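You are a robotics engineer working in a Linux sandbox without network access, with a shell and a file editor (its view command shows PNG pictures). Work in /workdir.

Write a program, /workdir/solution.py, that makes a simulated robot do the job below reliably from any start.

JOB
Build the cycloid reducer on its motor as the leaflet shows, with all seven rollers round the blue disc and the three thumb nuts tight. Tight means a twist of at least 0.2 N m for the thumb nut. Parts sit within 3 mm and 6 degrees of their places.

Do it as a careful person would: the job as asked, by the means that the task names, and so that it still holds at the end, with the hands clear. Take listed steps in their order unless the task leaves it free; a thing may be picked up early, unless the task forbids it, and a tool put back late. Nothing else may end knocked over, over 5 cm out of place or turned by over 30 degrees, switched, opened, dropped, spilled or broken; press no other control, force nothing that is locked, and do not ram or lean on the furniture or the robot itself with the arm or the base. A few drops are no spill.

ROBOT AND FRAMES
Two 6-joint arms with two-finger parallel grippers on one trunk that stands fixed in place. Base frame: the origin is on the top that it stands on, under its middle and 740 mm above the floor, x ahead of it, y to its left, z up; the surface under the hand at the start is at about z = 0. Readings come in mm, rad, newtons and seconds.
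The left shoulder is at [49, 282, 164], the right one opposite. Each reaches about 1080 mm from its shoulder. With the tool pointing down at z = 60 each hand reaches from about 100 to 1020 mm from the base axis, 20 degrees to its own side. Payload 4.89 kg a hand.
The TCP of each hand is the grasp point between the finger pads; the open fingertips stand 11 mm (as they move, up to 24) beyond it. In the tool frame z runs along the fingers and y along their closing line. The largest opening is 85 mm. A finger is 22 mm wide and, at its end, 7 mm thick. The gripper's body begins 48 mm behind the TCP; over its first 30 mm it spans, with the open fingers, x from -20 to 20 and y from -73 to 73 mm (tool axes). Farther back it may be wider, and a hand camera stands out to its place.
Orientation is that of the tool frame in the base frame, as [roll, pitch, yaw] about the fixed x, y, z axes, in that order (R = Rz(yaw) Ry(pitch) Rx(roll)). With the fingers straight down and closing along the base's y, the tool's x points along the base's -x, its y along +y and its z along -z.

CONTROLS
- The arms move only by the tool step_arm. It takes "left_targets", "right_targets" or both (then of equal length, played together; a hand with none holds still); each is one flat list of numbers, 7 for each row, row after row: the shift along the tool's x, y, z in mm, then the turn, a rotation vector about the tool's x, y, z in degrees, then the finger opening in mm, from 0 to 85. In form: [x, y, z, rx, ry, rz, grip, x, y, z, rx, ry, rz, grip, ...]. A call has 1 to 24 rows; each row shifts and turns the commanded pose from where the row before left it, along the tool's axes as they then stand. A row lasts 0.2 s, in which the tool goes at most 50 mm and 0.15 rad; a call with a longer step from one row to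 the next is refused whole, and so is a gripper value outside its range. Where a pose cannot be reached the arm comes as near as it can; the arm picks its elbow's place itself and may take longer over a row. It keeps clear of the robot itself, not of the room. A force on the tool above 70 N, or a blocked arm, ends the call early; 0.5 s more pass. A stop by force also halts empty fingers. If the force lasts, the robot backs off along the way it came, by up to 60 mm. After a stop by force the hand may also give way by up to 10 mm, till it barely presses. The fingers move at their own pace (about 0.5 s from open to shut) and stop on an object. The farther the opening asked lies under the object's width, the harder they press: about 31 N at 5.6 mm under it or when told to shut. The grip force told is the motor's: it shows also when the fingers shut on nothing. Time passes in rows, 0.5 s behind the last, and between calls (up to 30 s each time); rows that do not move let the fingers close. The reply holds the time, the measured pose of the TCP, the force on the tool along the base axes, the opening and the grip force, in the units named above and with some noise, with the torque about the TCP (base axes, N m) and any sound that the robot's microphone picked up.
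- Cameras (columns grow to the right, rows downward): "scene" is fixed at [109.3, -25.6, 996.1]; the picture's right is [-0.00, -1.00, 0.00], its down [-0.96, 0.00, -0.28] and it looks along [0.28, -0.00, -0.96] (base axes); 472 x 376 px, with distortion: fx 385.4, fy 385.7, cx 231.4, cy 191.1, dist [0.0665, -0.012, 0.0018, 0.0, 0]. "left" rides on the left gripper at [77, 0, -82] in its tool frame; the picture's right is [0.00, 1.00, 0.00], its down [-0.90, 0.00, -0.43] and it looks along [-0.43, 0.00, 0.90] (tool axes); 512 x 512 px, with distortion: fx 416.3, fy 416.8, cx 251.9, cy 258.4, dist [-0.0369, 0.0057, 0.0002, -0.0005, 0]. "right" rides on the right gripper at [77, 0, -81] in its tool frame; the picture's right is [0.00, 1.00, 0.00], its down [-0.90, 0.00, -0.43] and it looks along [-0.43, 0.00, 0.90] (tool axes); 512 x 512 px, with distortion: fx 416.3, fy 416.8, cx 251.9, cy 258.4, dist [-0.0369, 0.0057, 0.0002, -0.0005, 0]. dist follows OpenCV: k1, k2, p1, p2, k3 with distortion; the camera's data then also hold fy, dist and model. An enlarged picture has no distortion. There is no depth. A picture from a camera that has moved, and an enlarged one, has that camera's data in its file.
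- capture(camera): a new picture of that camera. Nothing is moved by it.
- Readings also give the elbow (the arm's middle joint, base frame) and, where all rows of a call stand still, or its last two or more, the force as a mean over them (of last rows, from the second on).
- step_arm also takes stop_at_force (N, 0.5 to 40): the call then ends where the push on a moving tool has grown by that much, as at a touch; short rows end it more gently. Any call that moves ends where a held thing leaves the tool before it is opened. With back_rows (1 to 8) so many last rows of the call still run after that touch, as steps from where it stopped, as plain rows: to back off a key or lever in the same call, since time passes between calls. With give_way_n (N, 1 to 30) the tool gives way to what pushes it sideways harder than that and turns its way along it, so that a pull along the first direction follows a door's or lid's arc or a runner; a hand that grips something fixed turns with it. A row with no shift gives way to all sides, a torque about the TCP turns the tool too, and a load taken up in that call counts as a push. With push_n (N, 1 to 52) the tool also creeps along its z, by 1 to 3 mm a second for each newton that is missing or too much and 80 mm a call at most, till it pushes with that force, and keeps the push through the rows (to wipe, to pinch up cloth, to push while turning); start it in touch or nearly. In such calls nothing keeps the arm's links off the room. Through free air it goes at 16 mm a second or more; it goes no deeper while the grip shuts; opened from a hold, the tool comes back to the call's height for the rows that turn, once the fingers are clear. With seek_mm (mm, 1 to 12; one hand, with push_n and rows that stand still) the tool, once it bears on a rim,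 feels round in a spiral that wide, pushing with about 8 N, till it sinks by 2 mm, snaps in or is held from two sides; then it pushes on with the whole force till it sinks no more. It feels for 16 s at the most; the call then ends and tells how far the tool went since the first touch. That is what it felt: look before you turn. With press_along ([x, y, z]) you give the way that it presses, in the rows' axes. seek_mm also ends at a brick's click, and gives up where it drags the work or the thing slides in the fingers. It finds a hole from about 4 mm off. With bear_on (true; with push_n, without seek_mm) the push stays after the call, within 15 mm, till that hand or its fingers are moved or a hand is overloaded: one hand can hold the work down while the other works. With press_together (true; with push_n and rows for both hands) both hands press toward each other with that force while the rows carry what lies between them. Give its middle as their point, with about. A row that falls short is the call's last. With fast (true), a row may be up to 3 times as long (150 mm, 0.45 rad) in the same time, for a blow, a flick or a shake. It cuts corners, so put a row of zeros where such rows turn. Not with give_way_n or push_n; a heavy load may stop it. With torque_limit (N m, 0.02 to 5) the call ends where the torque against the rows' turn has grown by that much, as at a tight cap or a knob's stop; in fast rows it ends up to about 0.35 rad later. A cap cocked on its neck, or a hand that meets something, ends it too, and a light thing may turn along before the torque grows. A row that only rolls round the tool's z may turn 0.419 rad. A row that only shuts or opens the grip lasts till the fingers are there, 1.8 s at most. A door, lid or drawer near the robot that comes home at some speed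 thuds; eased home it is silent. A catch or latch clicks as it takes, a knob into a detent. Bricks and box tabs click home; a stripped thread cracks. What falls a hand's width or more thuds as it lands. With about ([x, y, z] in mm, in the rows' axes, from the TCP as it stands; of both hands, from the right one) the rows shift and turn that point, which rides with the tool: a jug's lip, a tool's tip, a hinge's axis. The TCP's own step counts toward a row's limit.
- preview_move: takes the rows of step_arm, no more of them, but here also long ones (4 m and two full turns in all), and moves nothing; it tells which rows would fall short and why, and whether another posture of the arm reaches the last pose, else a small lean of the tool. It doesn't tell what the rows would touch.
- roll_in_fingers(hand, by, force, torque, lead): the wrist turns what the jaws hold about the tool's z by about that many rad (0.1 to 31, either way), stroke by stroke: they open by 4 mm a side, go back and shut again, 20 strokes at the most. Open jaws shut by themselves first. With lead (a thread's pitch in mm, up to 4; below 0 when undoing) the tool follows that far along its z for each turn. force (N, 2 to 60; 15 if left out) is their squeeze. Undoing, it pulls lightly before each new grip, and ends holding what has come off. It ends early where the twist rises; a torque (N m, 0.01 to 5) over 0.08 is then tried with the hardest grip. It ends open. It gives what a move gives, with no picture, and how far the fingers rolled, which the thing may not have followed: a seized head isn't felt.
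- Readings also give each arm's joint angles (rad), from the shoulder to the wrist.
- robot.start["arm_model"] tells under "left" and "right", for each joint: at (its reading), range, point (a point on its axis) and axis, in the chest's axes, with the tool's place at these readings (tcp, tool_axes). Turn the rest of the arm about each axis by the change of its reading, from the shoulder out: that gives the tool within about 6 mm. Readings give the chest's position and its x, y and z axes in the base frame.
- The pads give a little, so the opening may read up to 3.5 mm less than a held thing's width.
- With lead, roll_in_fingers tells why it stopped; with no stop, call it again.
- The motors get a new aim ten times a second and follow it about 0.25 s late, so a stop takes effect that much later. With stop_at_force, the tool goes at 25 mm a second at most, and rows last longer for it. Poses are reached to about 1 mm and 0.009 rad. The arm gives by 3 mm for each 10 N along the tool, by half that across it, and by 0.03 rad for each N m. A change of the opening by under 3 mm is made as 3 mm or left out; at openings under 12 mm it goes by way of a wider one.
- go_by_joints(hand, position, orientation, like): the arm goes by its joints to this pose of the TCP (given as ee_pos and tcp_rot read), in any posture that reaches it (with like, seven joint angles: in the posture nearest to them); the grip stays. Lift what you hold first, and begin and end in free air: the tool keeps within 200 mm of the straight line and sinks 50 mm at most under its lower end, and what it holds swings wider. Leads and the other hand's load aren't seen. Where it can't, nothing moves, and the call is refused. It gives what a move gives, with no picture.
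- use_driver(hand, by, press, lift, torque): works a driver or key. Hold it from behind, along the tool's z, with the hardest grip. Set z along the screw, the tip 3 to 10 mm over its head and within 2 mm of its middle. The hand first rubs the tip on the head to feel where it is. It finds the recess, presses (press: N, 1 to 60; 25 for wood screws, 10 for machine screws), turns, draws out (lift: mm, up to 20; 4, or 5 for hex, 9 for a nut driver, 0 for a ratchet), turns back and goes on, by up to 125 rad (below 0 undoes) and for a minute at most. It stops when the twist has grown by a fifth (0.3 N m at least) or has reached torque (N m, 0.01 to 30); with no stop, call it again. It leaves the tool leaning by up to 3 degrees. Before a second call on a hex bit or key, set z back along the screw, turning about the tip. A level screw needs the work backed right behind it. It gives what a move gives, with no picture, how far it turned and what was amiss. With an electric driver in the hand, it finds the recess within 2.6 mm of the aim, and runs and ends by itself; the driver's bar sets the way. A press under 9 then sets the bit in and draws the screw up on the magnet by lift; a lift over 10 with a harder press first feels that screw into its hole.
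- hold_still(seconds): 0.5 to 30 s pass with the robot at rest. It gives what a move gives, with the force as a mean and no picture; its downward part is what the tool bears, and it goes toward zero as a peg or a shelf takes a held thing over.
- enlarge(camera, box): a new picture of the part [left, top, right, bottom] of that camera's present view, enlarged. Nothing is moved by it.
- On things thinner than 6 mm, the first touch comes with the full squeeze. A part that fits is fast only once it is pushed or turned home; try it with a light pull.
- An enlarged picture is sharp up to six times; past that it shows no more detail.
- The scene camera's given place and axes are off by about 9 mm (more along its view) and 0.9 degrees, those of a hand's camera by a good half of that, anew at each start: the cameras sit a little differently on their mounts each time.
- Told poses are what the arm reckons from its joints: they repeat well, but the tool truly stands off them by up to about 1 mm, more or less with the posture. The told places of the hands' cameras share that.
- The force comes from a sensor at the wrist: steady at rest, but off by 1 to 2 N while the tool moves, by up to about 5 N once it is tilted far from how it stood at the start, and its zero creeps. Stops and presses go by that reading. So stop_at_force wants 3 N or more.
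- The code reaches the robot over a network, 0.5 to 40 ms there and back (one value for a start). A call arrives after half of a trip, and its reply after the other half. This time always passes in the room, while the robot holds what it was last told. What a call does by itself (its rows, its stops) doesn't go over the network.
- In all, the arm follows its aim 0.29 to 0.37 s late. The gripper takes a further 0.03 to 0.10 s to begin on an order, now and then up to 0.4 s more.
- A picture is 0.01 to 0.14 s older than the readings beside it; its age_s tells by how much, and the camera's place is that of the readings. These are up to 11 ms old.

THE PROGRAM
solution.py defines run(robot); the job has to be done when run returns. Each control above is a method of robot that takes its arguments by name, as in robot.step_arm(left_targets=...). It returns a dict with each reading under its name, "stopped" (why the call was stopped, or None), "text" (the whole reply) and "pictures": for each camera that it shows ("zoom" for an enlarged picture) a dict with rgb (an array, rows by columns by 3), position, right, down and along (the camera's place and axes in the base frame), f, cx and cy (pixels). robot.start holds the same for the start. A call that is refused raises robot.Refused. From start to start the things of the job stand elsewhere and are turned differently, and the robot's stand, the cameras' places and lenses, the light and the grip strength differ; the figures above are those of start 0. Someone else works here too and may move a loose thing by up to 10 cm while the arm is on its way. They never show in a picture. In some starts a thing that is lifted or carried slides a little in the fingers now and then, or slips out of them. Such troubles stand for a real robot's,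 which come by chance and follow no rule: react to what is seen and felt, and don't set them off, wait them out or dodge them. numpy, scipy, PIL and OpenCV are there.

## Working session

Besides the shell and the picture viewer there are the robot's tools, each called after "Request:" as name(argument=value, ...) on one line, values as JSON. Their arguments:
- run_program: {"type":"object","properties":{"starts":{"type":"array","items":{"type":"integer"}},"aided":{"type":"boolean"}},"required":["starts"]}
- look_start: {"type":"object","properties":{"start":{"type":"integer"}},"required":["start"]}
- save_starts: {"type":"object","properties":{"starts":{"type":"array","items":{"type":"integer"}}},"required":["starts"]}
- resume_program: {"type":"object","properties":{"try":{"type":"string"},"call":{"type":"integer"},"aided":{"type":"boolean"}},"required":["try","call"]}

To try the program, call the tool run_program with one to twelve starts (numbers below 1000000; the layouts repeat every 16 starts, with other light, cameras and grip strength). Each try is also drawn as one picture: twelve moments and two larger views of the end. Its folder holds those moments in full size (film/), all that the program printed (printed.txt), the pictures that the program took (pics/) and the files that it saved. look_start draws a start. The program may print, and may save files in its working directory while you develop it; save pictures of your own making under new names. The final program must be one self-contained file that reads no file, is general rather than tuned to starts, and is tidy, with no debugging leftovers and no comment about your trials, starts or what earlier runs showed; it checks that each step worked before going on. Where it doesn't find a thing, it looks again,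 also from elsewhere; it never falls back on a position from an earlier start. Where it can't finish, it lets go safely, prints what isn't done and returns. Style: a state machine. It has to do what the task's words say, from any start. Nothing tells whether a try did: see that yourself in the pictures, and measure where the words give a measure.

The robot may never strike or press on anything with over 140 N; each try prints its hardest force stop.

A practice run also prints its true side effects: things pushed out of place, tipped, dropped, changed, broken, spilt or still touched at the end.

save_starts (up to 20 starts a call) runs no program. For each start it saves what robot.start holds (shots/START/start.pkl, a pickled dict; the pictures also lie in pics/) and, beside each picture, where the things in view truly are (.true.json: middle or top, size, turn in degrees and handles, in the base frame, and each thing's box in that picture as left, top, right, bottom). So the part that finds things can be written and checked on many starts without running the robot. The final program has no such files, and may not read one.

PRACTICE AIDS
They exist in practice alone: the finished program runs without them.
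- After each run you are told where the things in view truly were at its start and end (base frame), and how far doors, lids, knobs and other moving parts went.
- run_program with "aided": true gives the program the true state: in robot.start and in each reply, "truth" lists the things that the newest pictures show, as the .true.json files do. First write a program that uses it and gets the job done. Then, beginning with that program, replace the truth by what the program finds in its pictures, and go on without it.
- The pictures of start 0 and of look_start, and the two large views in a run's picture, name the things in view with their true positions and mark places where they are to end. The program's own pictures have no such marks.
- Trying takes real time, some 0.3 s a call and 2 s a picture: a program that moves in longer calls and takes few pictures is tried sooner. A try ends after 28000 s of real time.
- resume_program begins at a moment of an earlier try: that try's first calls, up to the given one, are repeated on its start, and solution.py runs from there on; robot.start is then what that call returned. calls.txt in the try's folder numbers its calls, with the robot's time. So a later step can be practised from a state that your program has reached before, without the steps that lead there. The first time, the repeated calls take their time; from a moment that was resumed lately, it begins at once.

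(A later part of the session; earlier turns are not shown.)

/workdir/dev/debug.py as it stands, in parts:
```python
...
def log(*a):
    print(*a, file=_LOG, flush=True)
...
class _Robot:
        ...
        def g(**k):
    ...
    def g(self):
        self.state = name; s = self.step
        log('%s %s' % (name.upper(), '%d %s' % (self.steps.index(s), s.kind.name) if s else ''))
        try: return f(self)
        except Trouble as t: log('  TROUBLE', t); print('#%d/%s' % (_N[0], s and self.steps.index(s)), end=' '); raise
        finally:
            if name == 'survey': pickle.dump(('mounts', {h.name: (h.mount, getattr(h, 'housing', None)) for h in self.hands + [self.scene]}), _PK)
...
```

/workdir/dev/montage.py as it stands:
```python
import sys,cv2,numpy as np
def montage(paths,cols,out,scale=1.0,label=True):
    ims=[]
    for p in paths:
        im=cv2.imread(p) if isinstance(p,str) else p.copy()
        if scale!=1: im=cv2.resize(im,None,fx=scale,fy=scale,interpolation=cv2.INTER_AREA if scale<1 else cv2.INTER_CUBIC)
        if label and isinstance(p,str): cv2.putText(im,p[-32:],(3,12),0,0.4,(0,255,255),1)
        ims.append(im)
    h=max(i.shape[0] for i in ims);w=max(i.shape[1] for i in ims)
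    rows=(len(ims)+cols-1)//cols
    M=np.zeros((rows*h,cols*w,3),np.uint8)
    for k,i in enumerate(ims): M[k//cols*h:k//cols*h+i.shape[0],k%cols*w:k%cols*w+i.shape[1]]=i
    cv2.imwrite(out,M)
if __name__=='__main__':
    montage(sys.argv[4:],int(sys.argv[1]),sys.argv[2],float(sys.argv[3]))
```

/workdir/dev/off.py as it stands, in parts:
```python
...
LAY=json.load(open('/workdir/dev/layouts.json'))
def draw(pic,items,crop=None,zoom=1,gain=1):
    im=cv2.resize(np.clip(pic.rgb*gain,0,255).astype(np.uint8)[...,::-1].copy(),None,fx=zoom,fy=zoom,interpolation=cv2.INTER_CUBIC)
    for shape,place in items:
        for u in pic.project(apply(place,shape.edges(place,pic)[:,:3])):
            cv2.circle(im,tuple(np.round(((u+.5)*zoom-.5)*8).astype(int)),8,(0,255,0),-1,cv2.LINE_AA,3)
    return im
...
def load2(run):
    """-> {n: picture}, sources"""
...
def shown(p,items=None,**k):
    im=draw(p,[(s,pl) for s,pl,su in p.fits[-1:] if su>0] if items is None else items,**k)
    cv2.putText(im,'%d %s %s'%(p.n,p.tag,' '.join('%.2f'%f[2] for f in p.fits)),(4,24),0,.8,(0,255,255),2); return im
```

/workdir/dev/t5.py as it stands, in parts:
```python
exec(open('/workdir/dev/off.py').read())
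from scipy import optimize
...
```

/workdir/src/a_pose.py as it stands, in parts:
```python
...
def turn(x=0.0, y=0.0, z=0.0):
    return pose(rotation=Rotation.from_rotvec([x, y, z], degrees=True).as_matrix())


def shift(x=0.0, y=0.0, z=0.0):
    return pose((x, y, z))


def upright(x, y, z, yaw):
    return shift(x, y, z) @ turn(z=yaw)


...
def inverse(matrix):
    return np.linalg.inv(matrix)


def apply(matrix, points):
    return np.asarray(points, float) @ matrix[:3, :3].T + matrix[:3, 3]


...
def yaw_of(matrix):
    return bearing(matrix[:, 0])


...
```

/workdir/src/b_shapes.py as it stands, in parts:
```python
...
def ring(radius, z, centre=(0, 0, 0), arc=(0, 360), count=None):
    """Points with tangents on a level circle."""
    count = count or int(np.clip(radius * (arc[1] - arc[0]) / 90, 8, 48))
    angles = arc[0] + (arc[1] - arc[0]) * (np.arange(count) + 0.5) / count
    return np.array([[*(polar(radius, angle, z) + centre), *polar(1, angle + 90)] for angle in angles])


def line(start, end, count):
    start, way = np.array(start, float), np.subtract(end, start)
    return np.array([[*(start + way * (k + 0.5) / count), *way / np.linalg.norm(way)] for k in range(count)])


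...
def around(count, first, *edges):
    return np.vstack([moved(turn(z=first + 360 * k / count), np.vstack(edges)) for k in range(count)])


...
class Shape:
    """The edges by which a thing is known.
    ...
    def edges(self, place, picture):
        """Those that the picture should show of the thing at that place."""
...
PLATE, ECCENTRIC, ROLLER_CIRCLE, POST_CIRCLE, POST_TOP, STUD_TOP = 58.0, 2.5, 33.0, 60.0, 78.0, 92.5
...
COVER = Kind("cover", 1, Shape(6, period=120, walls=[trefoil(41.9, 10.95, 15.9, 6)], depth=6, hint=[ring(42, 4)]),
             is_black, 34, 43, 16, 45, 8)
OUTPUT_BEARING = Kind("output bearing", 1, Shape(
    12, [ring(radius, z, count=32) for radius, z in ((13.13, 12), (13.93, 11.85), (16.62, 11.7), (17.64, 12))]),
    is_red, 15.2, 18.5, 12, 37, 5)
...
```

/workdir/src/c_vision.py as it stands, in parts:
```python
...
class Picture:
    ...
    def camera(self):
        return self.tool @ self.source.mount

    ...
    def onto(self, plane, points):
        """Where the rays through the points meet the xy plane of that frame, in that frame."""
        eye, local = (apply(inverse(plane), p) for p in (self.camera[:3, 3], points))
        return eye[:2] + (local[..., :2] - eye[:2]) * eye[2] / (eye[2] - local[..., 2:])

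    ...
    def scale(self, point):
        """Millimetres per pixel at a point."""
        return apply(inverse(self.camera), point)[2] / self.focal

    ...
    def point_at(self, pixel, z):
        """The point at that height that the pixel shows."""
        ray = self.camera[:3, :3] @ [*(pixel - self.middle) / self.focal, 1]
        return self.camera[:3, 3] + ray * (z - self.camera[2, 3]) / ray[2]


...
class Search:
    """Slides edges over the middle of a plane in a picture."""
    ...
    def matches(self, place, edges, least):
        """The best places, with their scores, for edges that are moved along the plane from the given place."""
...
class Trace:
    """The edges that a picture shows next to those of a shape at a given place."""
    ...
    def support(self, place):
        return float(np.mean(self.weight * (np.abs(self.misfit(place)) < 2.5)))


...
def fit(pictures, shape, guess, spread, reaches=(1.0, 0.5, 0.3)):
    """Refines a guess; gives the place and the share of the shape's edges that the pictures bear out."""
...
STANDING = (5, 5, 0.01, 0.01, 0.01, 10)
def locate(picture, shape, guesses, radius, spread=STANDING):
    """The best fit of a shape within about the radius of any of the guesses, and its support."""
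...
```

View /workdir/dev/m1.png

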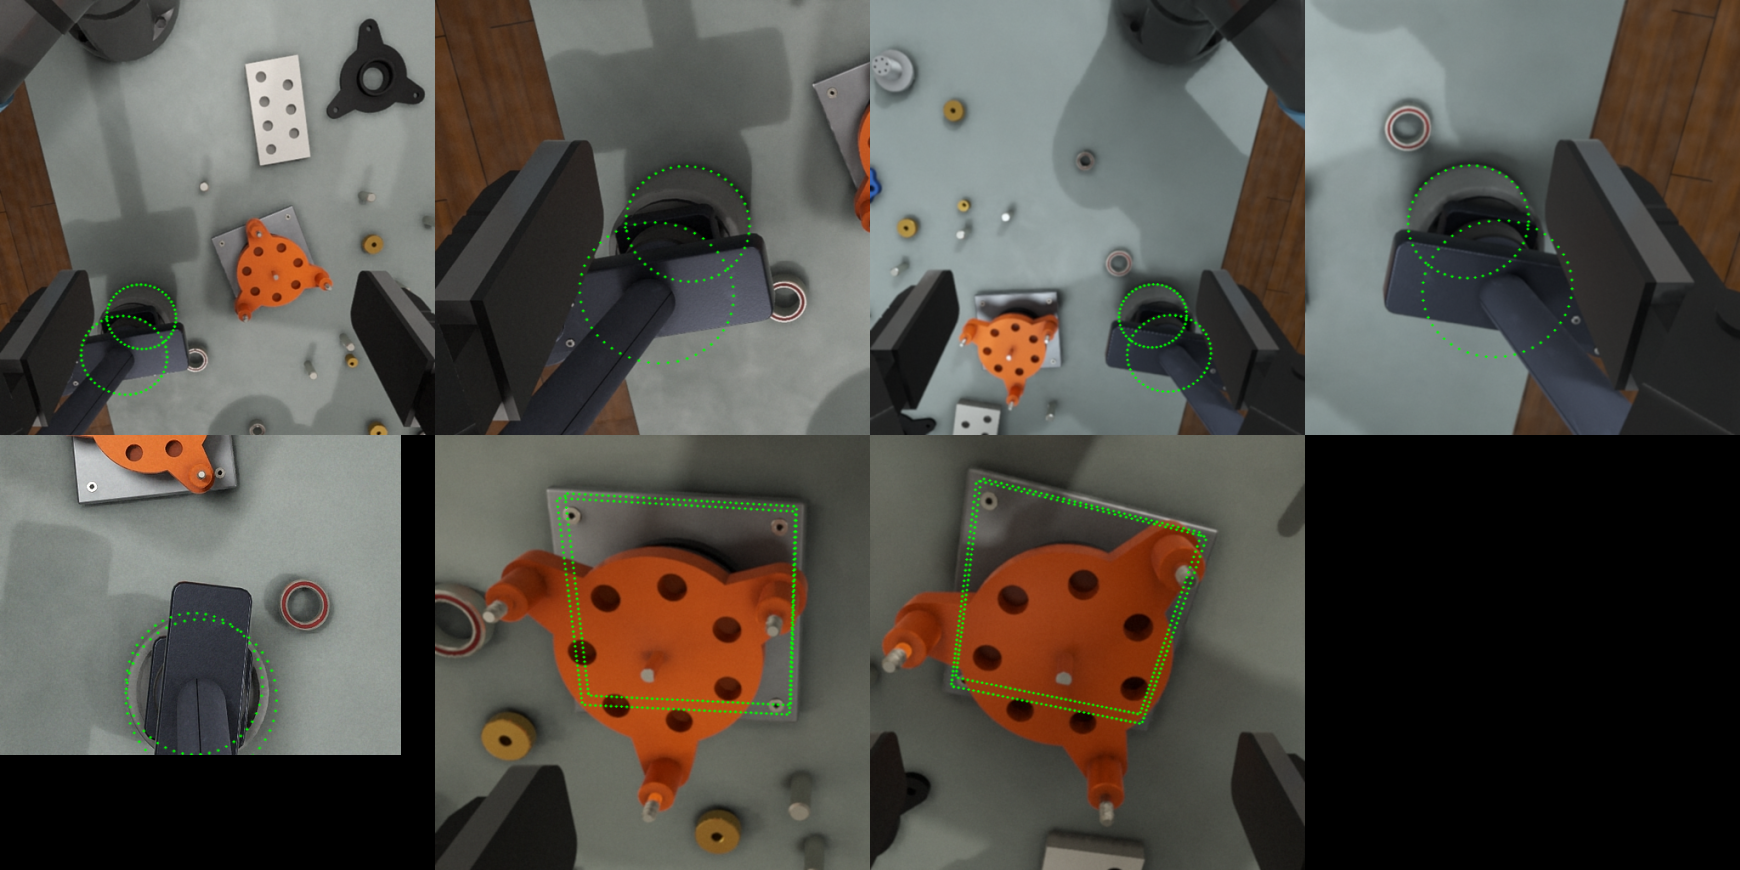

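```bash
cd /workdir && cat > dev/t.py <<'EOF'
exec(open('/workdir/dev/off.py').read())
P,H=load2('019_start17')
p=P[375]; g=P[371].fits[-1][1]; g=upright(*g[:3,3],0)
shape=OUTPUT_BEARING.shape
for yaw in range(0,12):
    gg=g@turn(z=yaw)
    pl,su=locate(p,shape,[gg],4,(2,2,.01,.1,.1,3)); print(yaw,(pl-g)[:3,3],su)
print(p.fits[0][1][:3,3]-g[:3,3], yaw_of(p.fits[0][1]))
gg=upright(*g[:3,3],yaw_of(p.fits[0][1]))
plane=gg@shift(z=12); step=max(p.scale(plane[:3,3]),shape.extent/90,.25)
extent = np.abs(p.onto(plane, apply(gg, shape.edges(gg, p)[:, :3]))).max(initial=0)
s=Search(p,plane,max(extent,shape.extent)+7,step)
for sc,pl in s.matches(gg,shape.edges(gg,p),0.1)[:5]:
    f,su=fit([p],shape,pl,(2,2,.01,.1,.1,3)); print(round(sc,2),(pl-g)[:3,3],(f-g)[:3,3],su)
EOF
python3 dev/t.py
```

```text
0 [ 2.95 -1.9   0.  ] 0.41907986998558044
1 [-0.05 -0.    0.  ] 0.9025099277496338
2 [ 2.98 -1.99  0.  ] 0.428974986076355
3 [-0.05 -0.    0.  ] 0.8979436159133911
4 [-0.05 -0.    0.  ] 0.5016602277755737
5 [-0.04 -0.    0.  ] 0.9071873426437378
6 [-0.06 -0.01  0.  ] 0.9004736542701721
7 [-0.05 -0.    0.  ] 0.8995906114578247
8 [-0.05 -0.01  0.  ] 0.9139624834060669
9 [-0.05 -0.01  0.  ] 0.8905825614929199
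10 [-0.05 -0.    0.  ] 0.8965970277786255
11 [-0.05 -0.    0.  ] 0.8837104439735413
[ 2.95 -1.9   0.  ] -0.00856415660972521
0.94 [0. 0. 0.] [-0.05 -0.01  0.  ] 0.3894375264644623
0.52 [ 3.25 -1.75  0.  ] [ 2.98 -1.89  0.  ] 0.429475337266922
0.5 [-3.5  0.   0. ] [-3.22 -0.02 -0.  ] 0.44283249974250793
0.5 [-1.5  -3.25  0.  ] [-1.55 -3.45  0.  ] 0.48132869601249695
0.49 [-3.5  1.   0. ] [-3.38  0.91  0.  ] 0.36210811138153076
```

```bash
cd /workdir && cat > dev/t.py <<'EOF'
exec(open('/workdir/dev/off.py').read())
ims=[]
for S in (1,5,7):
    P,H=load2('018_start%d'%S)
    ps=[p for p in P.values() if p.tag=='drop' and p.focal>700 and p.scale(p.point_at(p.size/2,6))<0.2]
    print(S,[p.n for p in ps])
    ims+=[shown(p) for p in ps[:6]]
P,H=load2('019_start22')
ims+=[shown(P[n]) for n in (255,256,257,258,259,262)]
montage(ims,6,'/workdir/dev/m1.png',0.6)
print([t for t in ps[0].log['truth'] ][:3] if ps[0].log['truth'] else None)
EOF
python3 dev/t.py
```

```text
1 [121, 124, 128, 155, 158, 162, 165, 168, 194, 197, 203, 206]
5 [120, 123, 146, 149, 152, 155, 178, 181, 187, 190]
7 [120, 123, 127, 150, 153, 157, 180, 183, 187, 190, 193, 197]
[{'name': 'reducer housing', 'centre': [301.0, -75.0, 46.0], 'size': [126.0, 131.0, 92.0], 'yaw': -93.0, 'tilt': 0, 'foot_top_z': [0.0, 93.0]}, {'name': 'eccentric cam', 'centre': [185.0, -49.0, 6.0], 'size': [15.0, 15.0, 12.0], 'yaw': 104.0, 'tilt': 0, 'foot_top_z': [0.0, 12.0]}, {'name': 'cam bearing', 'centre': [45.0, -186.0, 6.0], 'size': [24.0, 24.0, 12.0], 'yaw': -17.0, 'tilt': 0, 'foot_top_z': [0.0, 12.0]}]
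```

View /workdir/dev/m1.png

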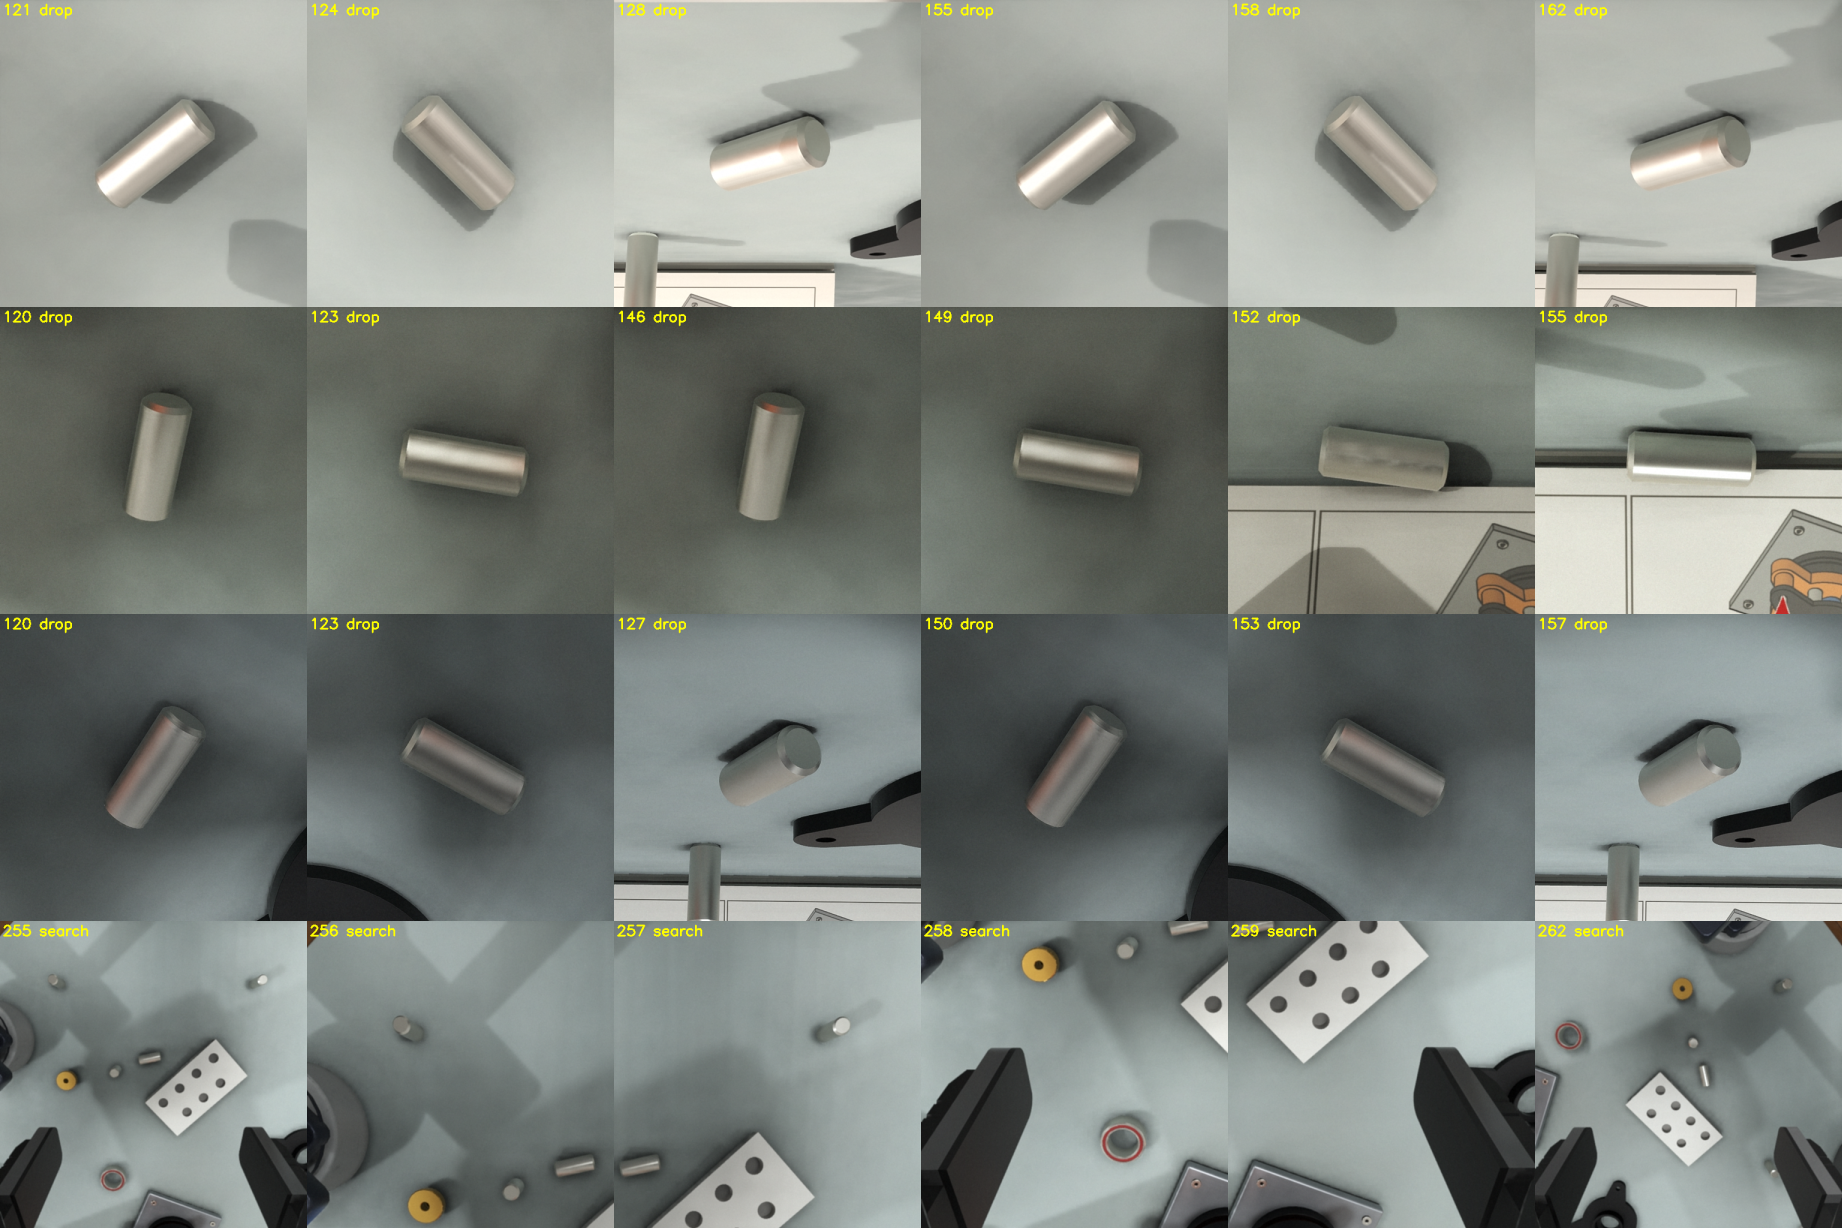

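```bash
cd /workdir && cat > dev/t.py <<'EOF'
exec(open('/workdir/dev/off.py').read())
own={'reducer housing','eccentric cam','cam bearing','lobed disc','steel roller','output flange','reducer cover','output bearing','thumb nut'}
import collections
oth=collections.defaultdict(list)
for S,L in LAY.items():
    c=np.array([t['centre'] for t in L if t['name'] in own]); 
    o=[t for t in L if t['name'] not in own and 'reducer leaf' not in t['name'] and 'roller holder' not in t['name']]
    near=sorted(o,key=lambda t:abs(t['centre'][1])-max(t['size'][:2])/2)[:2]
    print(S,len(c),'x',c[:,0].min(),c[:,0].max(),'y',c[:,1].min(),c[:,1].max(),[(t['name'],*map(int,t['centre'][:2]),int(t['foot_top_z'][1])) for t in near])
    for t in L:
        if t['name'] not in own: oth[t['name']].append(t)
for n,T in oth.items():
    c=np.array([t['centre'] for t in T])
    if np.abs(c[:,1]).min()<900: print(n,len(T),T[0]['size'],c.min(0),c.max(0))
# base plate
P,H=load2('019_start26'); h=H['left'].housing
ps=[p for p in P.values() if p.tag=='survey' and p.source.name=='left'][15:20]
for z in (6,8,10,12):
  for half in (58,59,60,61):
    sh=Shape(z,marks=[around(4,0,line((half,-half+5,z),(half,half-5,z),40))],period=90)
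    print(z,half,[round(Trace(p,sh,h,0.6).support(h),2) for p in ps],end=' | ')
  print()
EOF
python3 dev/t.py
```

```text
0 16 x 92.0 555.0 y -321.0 309.0 []
1 16 x 26.0 462.0 y -398.0 262.0 []
2 17 x 2.0 411.0 y -288.0 400.0 [('relay', 280, 553, 40)]
3 17 x 43.0 471.0 y -378.0 324.0 [('relay', 330, 503, 40), ('terminal block', 273, 503, 31)]
4 17 x 37.0 428.0 y -348.0 286.0 [('fuse holder', 278, 485, 16), ('red fuse', 223, 440, 28)]
5 17 x 33.0 454.0 y -436.0 181.0 [('red fuse', 223, 390, 28), ('relay', 330, 403, 40)]
6 16 x 11.0 479.0 y -336.0 297.0 []
7 16 x 45.0 454.0 y -397.0 219.0 []
8 16 x 33.0 466.0 y -269.0 370.0 []
9 17 x 71.0 467.0 y -343.0 237.0 [('fuse holder', 278, 435, 16), ('red fuse', 223, 390, 28)]
10 17 x 90.0 462.0 y -296.0 316.0 [('relay', 330, 503, 40)]
11 17 x 86.0 475.0 y -341.0 298.0 [('relay', 330, 453, 40), ('terminal block', 273, 453, 31)]
12 17 x 74.0 450.0 y -451.0 258.0 [('fuse holder', 278, 435, 16), ('red fuse', 223, 390, 28)]
13 16 x 129.0 465.0 y -198.0 348.0 []
14 17 x 66.0 449.0 y -273.0 285.0 [('fuse holder', 278, 585, 16), ('relay', 330, 553, 40)]
15 16 x 79.0 452.0 y -470.0 226.0 []
reducer leaflet 9 [420.0, 193.0, 265.0] [563. -76. 133.] [618. 104. 133.]
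roller holder 9 [126.0, 66.0, 14.0] [183. 100.   7.] [233. 250.   7.]
relay 15 [26.0, 26.0, 32.0] [280. 403.  24.] [330. 567.  24.]
terminal block 11 [25.0, 13.0, 22.0] [273. 403.  20.] [273. 553.  20.]
red fuse 4 [19.0, 6.0, 19.0] [223. 390.  19.] [223. 440.  19.]
fuse holder 4 [140.0, 170.0, 16.0] [278. 435.   8.] [278. 585.   8.]
yellow fuse 2 [19.0, 6.0, 19.0] [223. 435.  19.] [223. 435.  19.]
blue fuse 2 [19.0, 6.0, 19.0] [223. 480.  19.] [223. 480.  19.]
controller leaflet 2 [420.0, 193.0, 265.0] [607. 690. 133.] [607. 690. 133.]
6 58 [0.25, 0.23, 0.24, 0.13, 0.35] | 6 59 [0.33, 0.25, 0.12, 0.48, 0.23] | 6 60 [0.25, 0.38, 0.39, 0.3, 0.33] | 6 61 [0.18, 0.16, 0.44, 0.24, 0.33] | 
8 58 [0.14, 0.51, 0.19, 0.37, 0.29] | 8 59 [0.46, 0.15, 0.18, 0.44, 0.18] | 8 60 [0.24, 0.29, 0.53, 0.27, 0.47] | 8 61 [0.18, 0.17, 0.22, 0.2, 0.16] | 
10 58 [0.18, 0.4, 0.22, 0.45, 0.27] | 10 59 [0.5, 0.19, 0.3, 0.42, 0.31] | 10 60 [0.11, 0.33, 0.5, 0.3, 0.33] | 10 61 [0.23, 0.31, 0.16, 0.23, 0.13] | 
12 58 [0.26, 0.31, 0.25, 0.56, 0.13] | 12 59 [0.35, 0.31, 0.4, 0.34, 0.48] | 12 60 [0.22, 0.32, 0.36, 0.24, 0.17] | 12 61 [0.17, 0.29, 0.19, 0.16, 0.31] | 
```

```bash
cd /workdir && awk '/^(INSERT|TIGHTEN|RELEASE) 1[345]/{p=1} /^(CHOOSE|FINISH)/{p=0} p' runs/019_start21/log.txt | cut -c1-330 | head -60; cat runs/019_*/log.txt | awk '/^[A-Z]/{st=$1} /pic/{ if(st=="CHECK") print st,$3,$NF}' | sort | awk '{k=$1" "$2; a[k]=a[k]" "$3} END{for(k in a) print k,substr(a[k],1,100)}' | sort
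```

```text
INSERT 13 thumb nut
   #475 t511/751 r   w25.9 F[0.7 0.3 0.3] rel [ 0.05 -0.59 10.81] tilt [-0.13  0.22] yaw -0.0  
   #476 t512/757 r  stop=5 w25.9 F[-0.4 -0.5  1.4] rel [-0.33 -0.56  6.41] tilt [0.03 0.18] yaw -0.1  stopped in row 4 (right hand): touch
TIGHTEN 13 thumb nut
   #477 t577/995 r roll_in_fingers hand=right by=31 forc=15 torq=0.3 lead=1.0 w38.7 F[ 0.1 -0.2  0.5] at [340. -86. 115.]  fingers rolled: 18.326 | strokes: 7
   #478 t582/998 r   w38.7 F[-0.2  0.   0.5] at [341. -86. 118.]  
   #479 t648/1250 r roll_in_fingers hand=right by=31 forc=15 torq=0.3 lead=1.0 w38.4 F[ 0.  -0.6  1. ] at [342. -85. 114.]  fingers rolled: 18.326 | strokes: 7
   #480 t652/1253 r   w38.4 F[0.3 0.2 0.3] at [341. -86. 114.]  
   #481 t692/1407 r roll_in_fingers hand=right by=31 forc=15 torq=0.3 lead=1.0 w38.4 F[ 0.5 -0.4  1.1] at [341. -86. 114.]  fingers rolled: 4.154 | strokes: 6 | stopped: the twist at the wrist rose to the torque asked for
RELEASE 13 thumb nut
   #482 t694/1409 r   w38.4 F[ 0.6 -0.4  1. ] at [341. -86. 114.]  
   #483 t695/1410 r   w38.4 F[ 0.2 -0.3  0.5] at [341. -86. 149.]  
CHECK 13 thumb nut
   #485 t698/1411 r   w85.1 F[ 0.1 -0.9  0.7] at [286. -93. 171.]  
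   pic 486 COVER: moved [-0.    0.65  0.  ] tilt [-0.  0.] yaw -0.1 support 0.92
   #488 t699/1413 r   w85.1 F[ 0.4 -0.5  0.6] at [286. -93. 171.]  
   pic 489 NUT: moved [-0.5  -1.15  0.72] tilt [-0.03  0.  ] yaw 0.0 support 1.00
INSERT 14 thumb nut
   #502 t715/1431 r   w25.6 F[0.2 0.1 0.6] rel [ 0.24 -0.15 10.5 ] tilt [0.04 0.09] yaw 0.1  
   #503 t716/1438 r  stop=5 w25.3 F[-0.3  0.4 -2. ] rel [-0.6  -0.39  6.5 ] tilt [0.08 0.05] yaw 0.1  stopped in row 4 (right hand): touch
TIGHTEN 14 thumb nut
   #504 t781/1702 r roll_in_fingers hand=right by=31 forc=15 torq=0.3 lead=1.0 w38.4 F[ 0.2 -0.3  0.8] at [248. -39. 117.]  fingers rolled: 18.5 | strokes: 7
   #505 t786/1706 r   w38.4 F[-0.3 -0.5  0.7] at [250. -39. 116.]  
   #506 t850/1963 r roll_in_fingers hand=right by=31 forc=15 torq=0.3 lead=1.0 w39.0 F[ 0.1 -0.3  0.9] at [248. -39. 112.]  fingers rolled: 18.5 | strokes: 7
   #507 t855/1967 r   w39.0 F[ 0.1 -0.4  0.1] at [250. -40. 115.]  
   #508 t892/2099 r roll_in_fingers hand=right by=31 forc=15 torq=0.3 lead=1.0 w39.7 F[-0.1 -0.5  0.1] at [249. -39. 114.]  fingers rolled: 3.107 | strokes: 6 | stopped: the twist at the wrist rose to the torque asked for
RELEASE 14 thumb nut
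   #509 t893/2099 r   w39.7 F[-0.4 -0.4  0.3] at [249. -39. 114.]  
   #510 t894/2100 r   w39.7 F[-0.1 -0.2  0.5] at [249. -39. 149.]  
CHECK 14 thumb nut
   #512 t896/2102 r   w85.1 F[0.1 0.  0.6] at [276. -88. 172.]  
   pic 513 COVER: moved [0.06 0.1  0.  ] tilt [-0. -0.] yaw 0.3 support 0.84
   #515 t898/2104 r   w85.1 F[ 0.  -0.3 -0.2] at [277. -89. 172.]  
   pic 516 NUT: moved [ 0.2  -2.42  2.84] tilt [-0.    0.02] yaw 6.9 support 0.99
   #518 t902/2107 r   w85.1 F[-0.3 -0.2  0.8] at [282. -95. 172.]  
   pic 519 NUT: moved [-1.26 -1.67 -0.16] tilt [-0.17  0.02] yaw 3.6 support 0.90
INSERT 15 thumb nut
   #532 t915/2120 r   w25.3 F[ 0.  -0.5  1.1] rel [-0.38 -0.09 10.99] tilt [-0.14  0.15] yaw -0.2  
   #533 t916/2126 r  stop=5 w25.3 F[-0.4 -0.6  1.5] rel [-0.37 -0.32  6.19] tilt [-0.17  0.2 ] yaw -0.2  stopped in row 4 (right hand): touch
TIGHTEN 15 thumb nut
   #534 t981/2364 r roll_in_fingers hand=right by=31 forc=15 torq=0.3 lead=1.0 w38.4 F[-0.1 -0.4  0.9] at [ 254. -143.  115.]  fingers rolled: 18.326 | strokes: 7
   #535 t986/2368 r   w38.4 F[-0.1  0.   0.7] at [ 255. -144.  115.]  
   #536 t1051/2672 r roll_in_fingers hand=right by=31 forc=15 torq=0.3 lead=1.0 w38.4 F[0.2 0.  0.4] at [ 253. -145.  112.]  fingers rolled: 18.326 | strokes: 7
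   #537 t1056/2677 r   w38.4 F[0.4 0.1 0.4] at [ 255. -144.  114.]  
   #538 t1112/2921 r roll_in_fingers hand=right by=31 forc=15 torq=0.3 lead=1.0 w38.4 F[0.1 0.  0.8] at [ 253. -143.  113.]  fingers rolled: 5.603 | strokes: 7 | stopped: the twist at the wrist rose to the torque asked for
RELEASE 15 thumb nut
   #539 t1113/2923 r   w38.4 F[-0.1 -0.1  0.2] at [ 253. -143.  113.]  
   #540 t1115/2924 r   w38.4 F[0.2 0.1 0.1] at [ 253. -143.  148.]  
CHECK 15 thumb nut
   #542 t1117/2926 r   w84.8 F[0.3 0.5 0.2] at [280. -94. 172.]  
   pic 543 COVER: moved [ 1.15 -1.4   0.  ] tilt [ 0. -0.] yaw -0.4 support 0.72
   #545 t1119/2928 r   w84.8 F[-0.4 -0.2  0.1] at [278. -96. 172.]  
   pic 546 NUT: moved [-0.17 -1.53  0.78] tilt [-0.01  0.  ] yaw -0.0 support 0.95
CHECK CAM:  0.84 0.85 0.85 0.87 0.89 0.90 0.90 0.90 0.90 0.90 0.91 0.91 0.91 0.92 0.94
CHECK CAM_BEARING:  0.87 0.89 0.90 0.90 0.91 0.91 0.92 0.92 0.92 0.92 0.92 0.93 0.93 0.93 0.93 0.94 0.94 0.94 0.95 0.96
CHECK COVER:  0.72 0.84 0.86 0.92 0.95 0.96 0.97 0.97 0.97 0.98 0.98 0.99 0.99 0.99 1.00 1.00 1.00
CHECK DISC:  0.86 0.91 0.93 0.94 0.95 0.95 0.95 0.97 0.99
CHECK FLANGE:  0.95 0.96 0.98 0.99 0.99 0.99 0.99
CHECK NUT:  0.90 0.95 0.99 1.00
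CHECK OUTLINE:  0.78 0.79 0.80 0.80 0.81 0.81 0.82 0.82 0.82 0.82 0.83 0.83 0.83 0.83 0.83 0.83 0.83 0.83 0.83 0.84
CHECK OUTPUT_BEARING:  0.88 0.89 0.91 0.91 0.92 0.92 0.93 0.93 0.93 0.93 0.93 0.94 0.94 0.94 0.94 0.95 0.96 0.96 0.96 0.97
CHECK ROLLER:  0.75 0.77 0.78 0.78 0.78 0.78 0.79 0.80 0.80 0.81 0.81 0.81 0.82 0.82 0.82 0.83 0.83 0.84 0.84 0.85
```

```bash
cd /workdir && cat > dev/t.py <<'EOF'
exec(open('/workdir/dev/off.py').read())
ims=[]
STUDS=Shape(STUD_TOP,marks=[around(3,90,ring(2.5,STUD_TOP,(60,0,0),count=16))],period=120)
for S in (16,17,19,20,21,24,30):
    P,H=load2('019_start%d'%S)
    ps=[p for p in P.values() if p.tag=='check' and p.log['step']>=11 and p.fits and p.fits[0][0] is COVER.shape]
    h=ps[0].log['housing']
    for p in ps:
        g=h@shift(z=78)
        pl,su=locate(p,COVER.shape,[g],4); r=inverse(g)@pl
        p2,s2=fit([p],COVER.shape,pl,(3,3,3,.01,.01,3)); r2=inverse(g)@p2
        out=[]
        for rad in (2.2,2.5,3):
            sh=Shape(STUD_TOP,marks=[around(3,90,ring(rad,STUD_TOP,(60,0,0),count=16))],period=120)
            p3,s3=fit([p],sh,h,STANDING); r3=inverse(h)@p3; out.append('%s %.1f %.2f'%(r3[:2,3],yaw_of(r3),s3))
        e=apply(inverse(h),p.camera[:3,3])
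        print(S,p.n,p.log['step'],'eye',e[:2].round(),'cover',r[:2,3],'%.1f %.2f'%(yaw_of(r),su),'free z %.1f'%r2[2,3],'studs',out[1])
        if S in(21,16) : ims.append(draw(p,[(COVER.shape,pl),(STUDS,h)]))
montage(ims,4,'/workdir/dev/m1.png',0.9)
EOF
python3 dev/t.py
```

```text
16 405 11 eye [20. 78.] cover [-0.21 -0.14] -0.1 0.90 free z 0.4 studs [0.04 0.18] 0.0 0.67
16 430 12 eye [-74. -36.] cover [-0.42 -0.64] -0.3 0.98 free z 0.5 studs [-0.08 -0.43] 0.3 0.51
17 366 11 eye [82. -1.] cover [-0.74  0.03] 0.1 0.89 free z 0.9 studs [ 0.26 -0.11] -0.1 0.64
17 403 12 eye [50. 67.] cover [-0.81 -0.11] 0.1 1.00 free z 0.5 studs [-0.32  0.19] -0.2 0.52
19 372 11 eye [  1. -82.] cover [0.46 0.43] -0.2 0.92 free z 0.8 studs [-0.02  0.21] 0.0 0.49
19 410 12 eye [ 68. -42.] cover [-0.67  0.51] -0.3 0.97 free z 0.1 studs [-0.03  0.08] 0.0 0.63
20 388 11 eye [  1. -82.] cover [0.41 0.7 ] 0.0 0.99 free z 0.4 studs [ 0.3  -0.26] -0.0 0.55
20 413 12 eye [ 61. -53.] cover [ 0.79 -0.84] 0.2 0.99 free z 0.1 studs [-0.07 -0.17] -0.4 0.39
21 433 11 eye [-21. -79.] cover [-0.31 -0.42] -0.0 1.00 free z 0.4 studs [0.21 0.23] 0.1 0.57
21 452 12 eye [ 47. -67.] cover [-0.11  0.24] 0.0 0.97 free z 0.4 studs [ 0.26 -0.03] 0.1 0.69
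21 486 13 eye [50. 64.] cover [-0.12  0.88] -0.1 0.92 free z 0.3 studs [ 0.06 -0.03] 0.3 0.56
21 513 14 eye [-13. -80.] cover [-0.06  0.99] 0.2 0.84 free z 0.5 studs [ 0.15 -0.1 ] 0.0 0.42
21 543 15 eye [ 69. -40.] cover [ 1.1  -0.41] -0.2 0.72 free z 0.6 studs [-0.16  0.32] -0.2 0.27
24 394 11 eye [-80. -19.] cover [0.41 0.45] 0.1 0.97 free z 0.6 studs [ 0.03 -0.29] -0.0 0.56
24 413 12 eye [-53. -62.] cover [ 0.22 -0.17] -0.0 0.98 free z 0.6 studs [-0.62 -0.33] -0.2 0.66
30 403 11 eye [40. 71.] cover [-0.01  0.04] 0.1 0.98 free z 0.3 studs [-0.24 -0.01] 0.3 0.55
30 443 12 eye [-39.  71.] cover [ 0.04 -0.11] 0.0 0.96 free z 0.5 studs [0.11 0.05] -0.0 0.73
```

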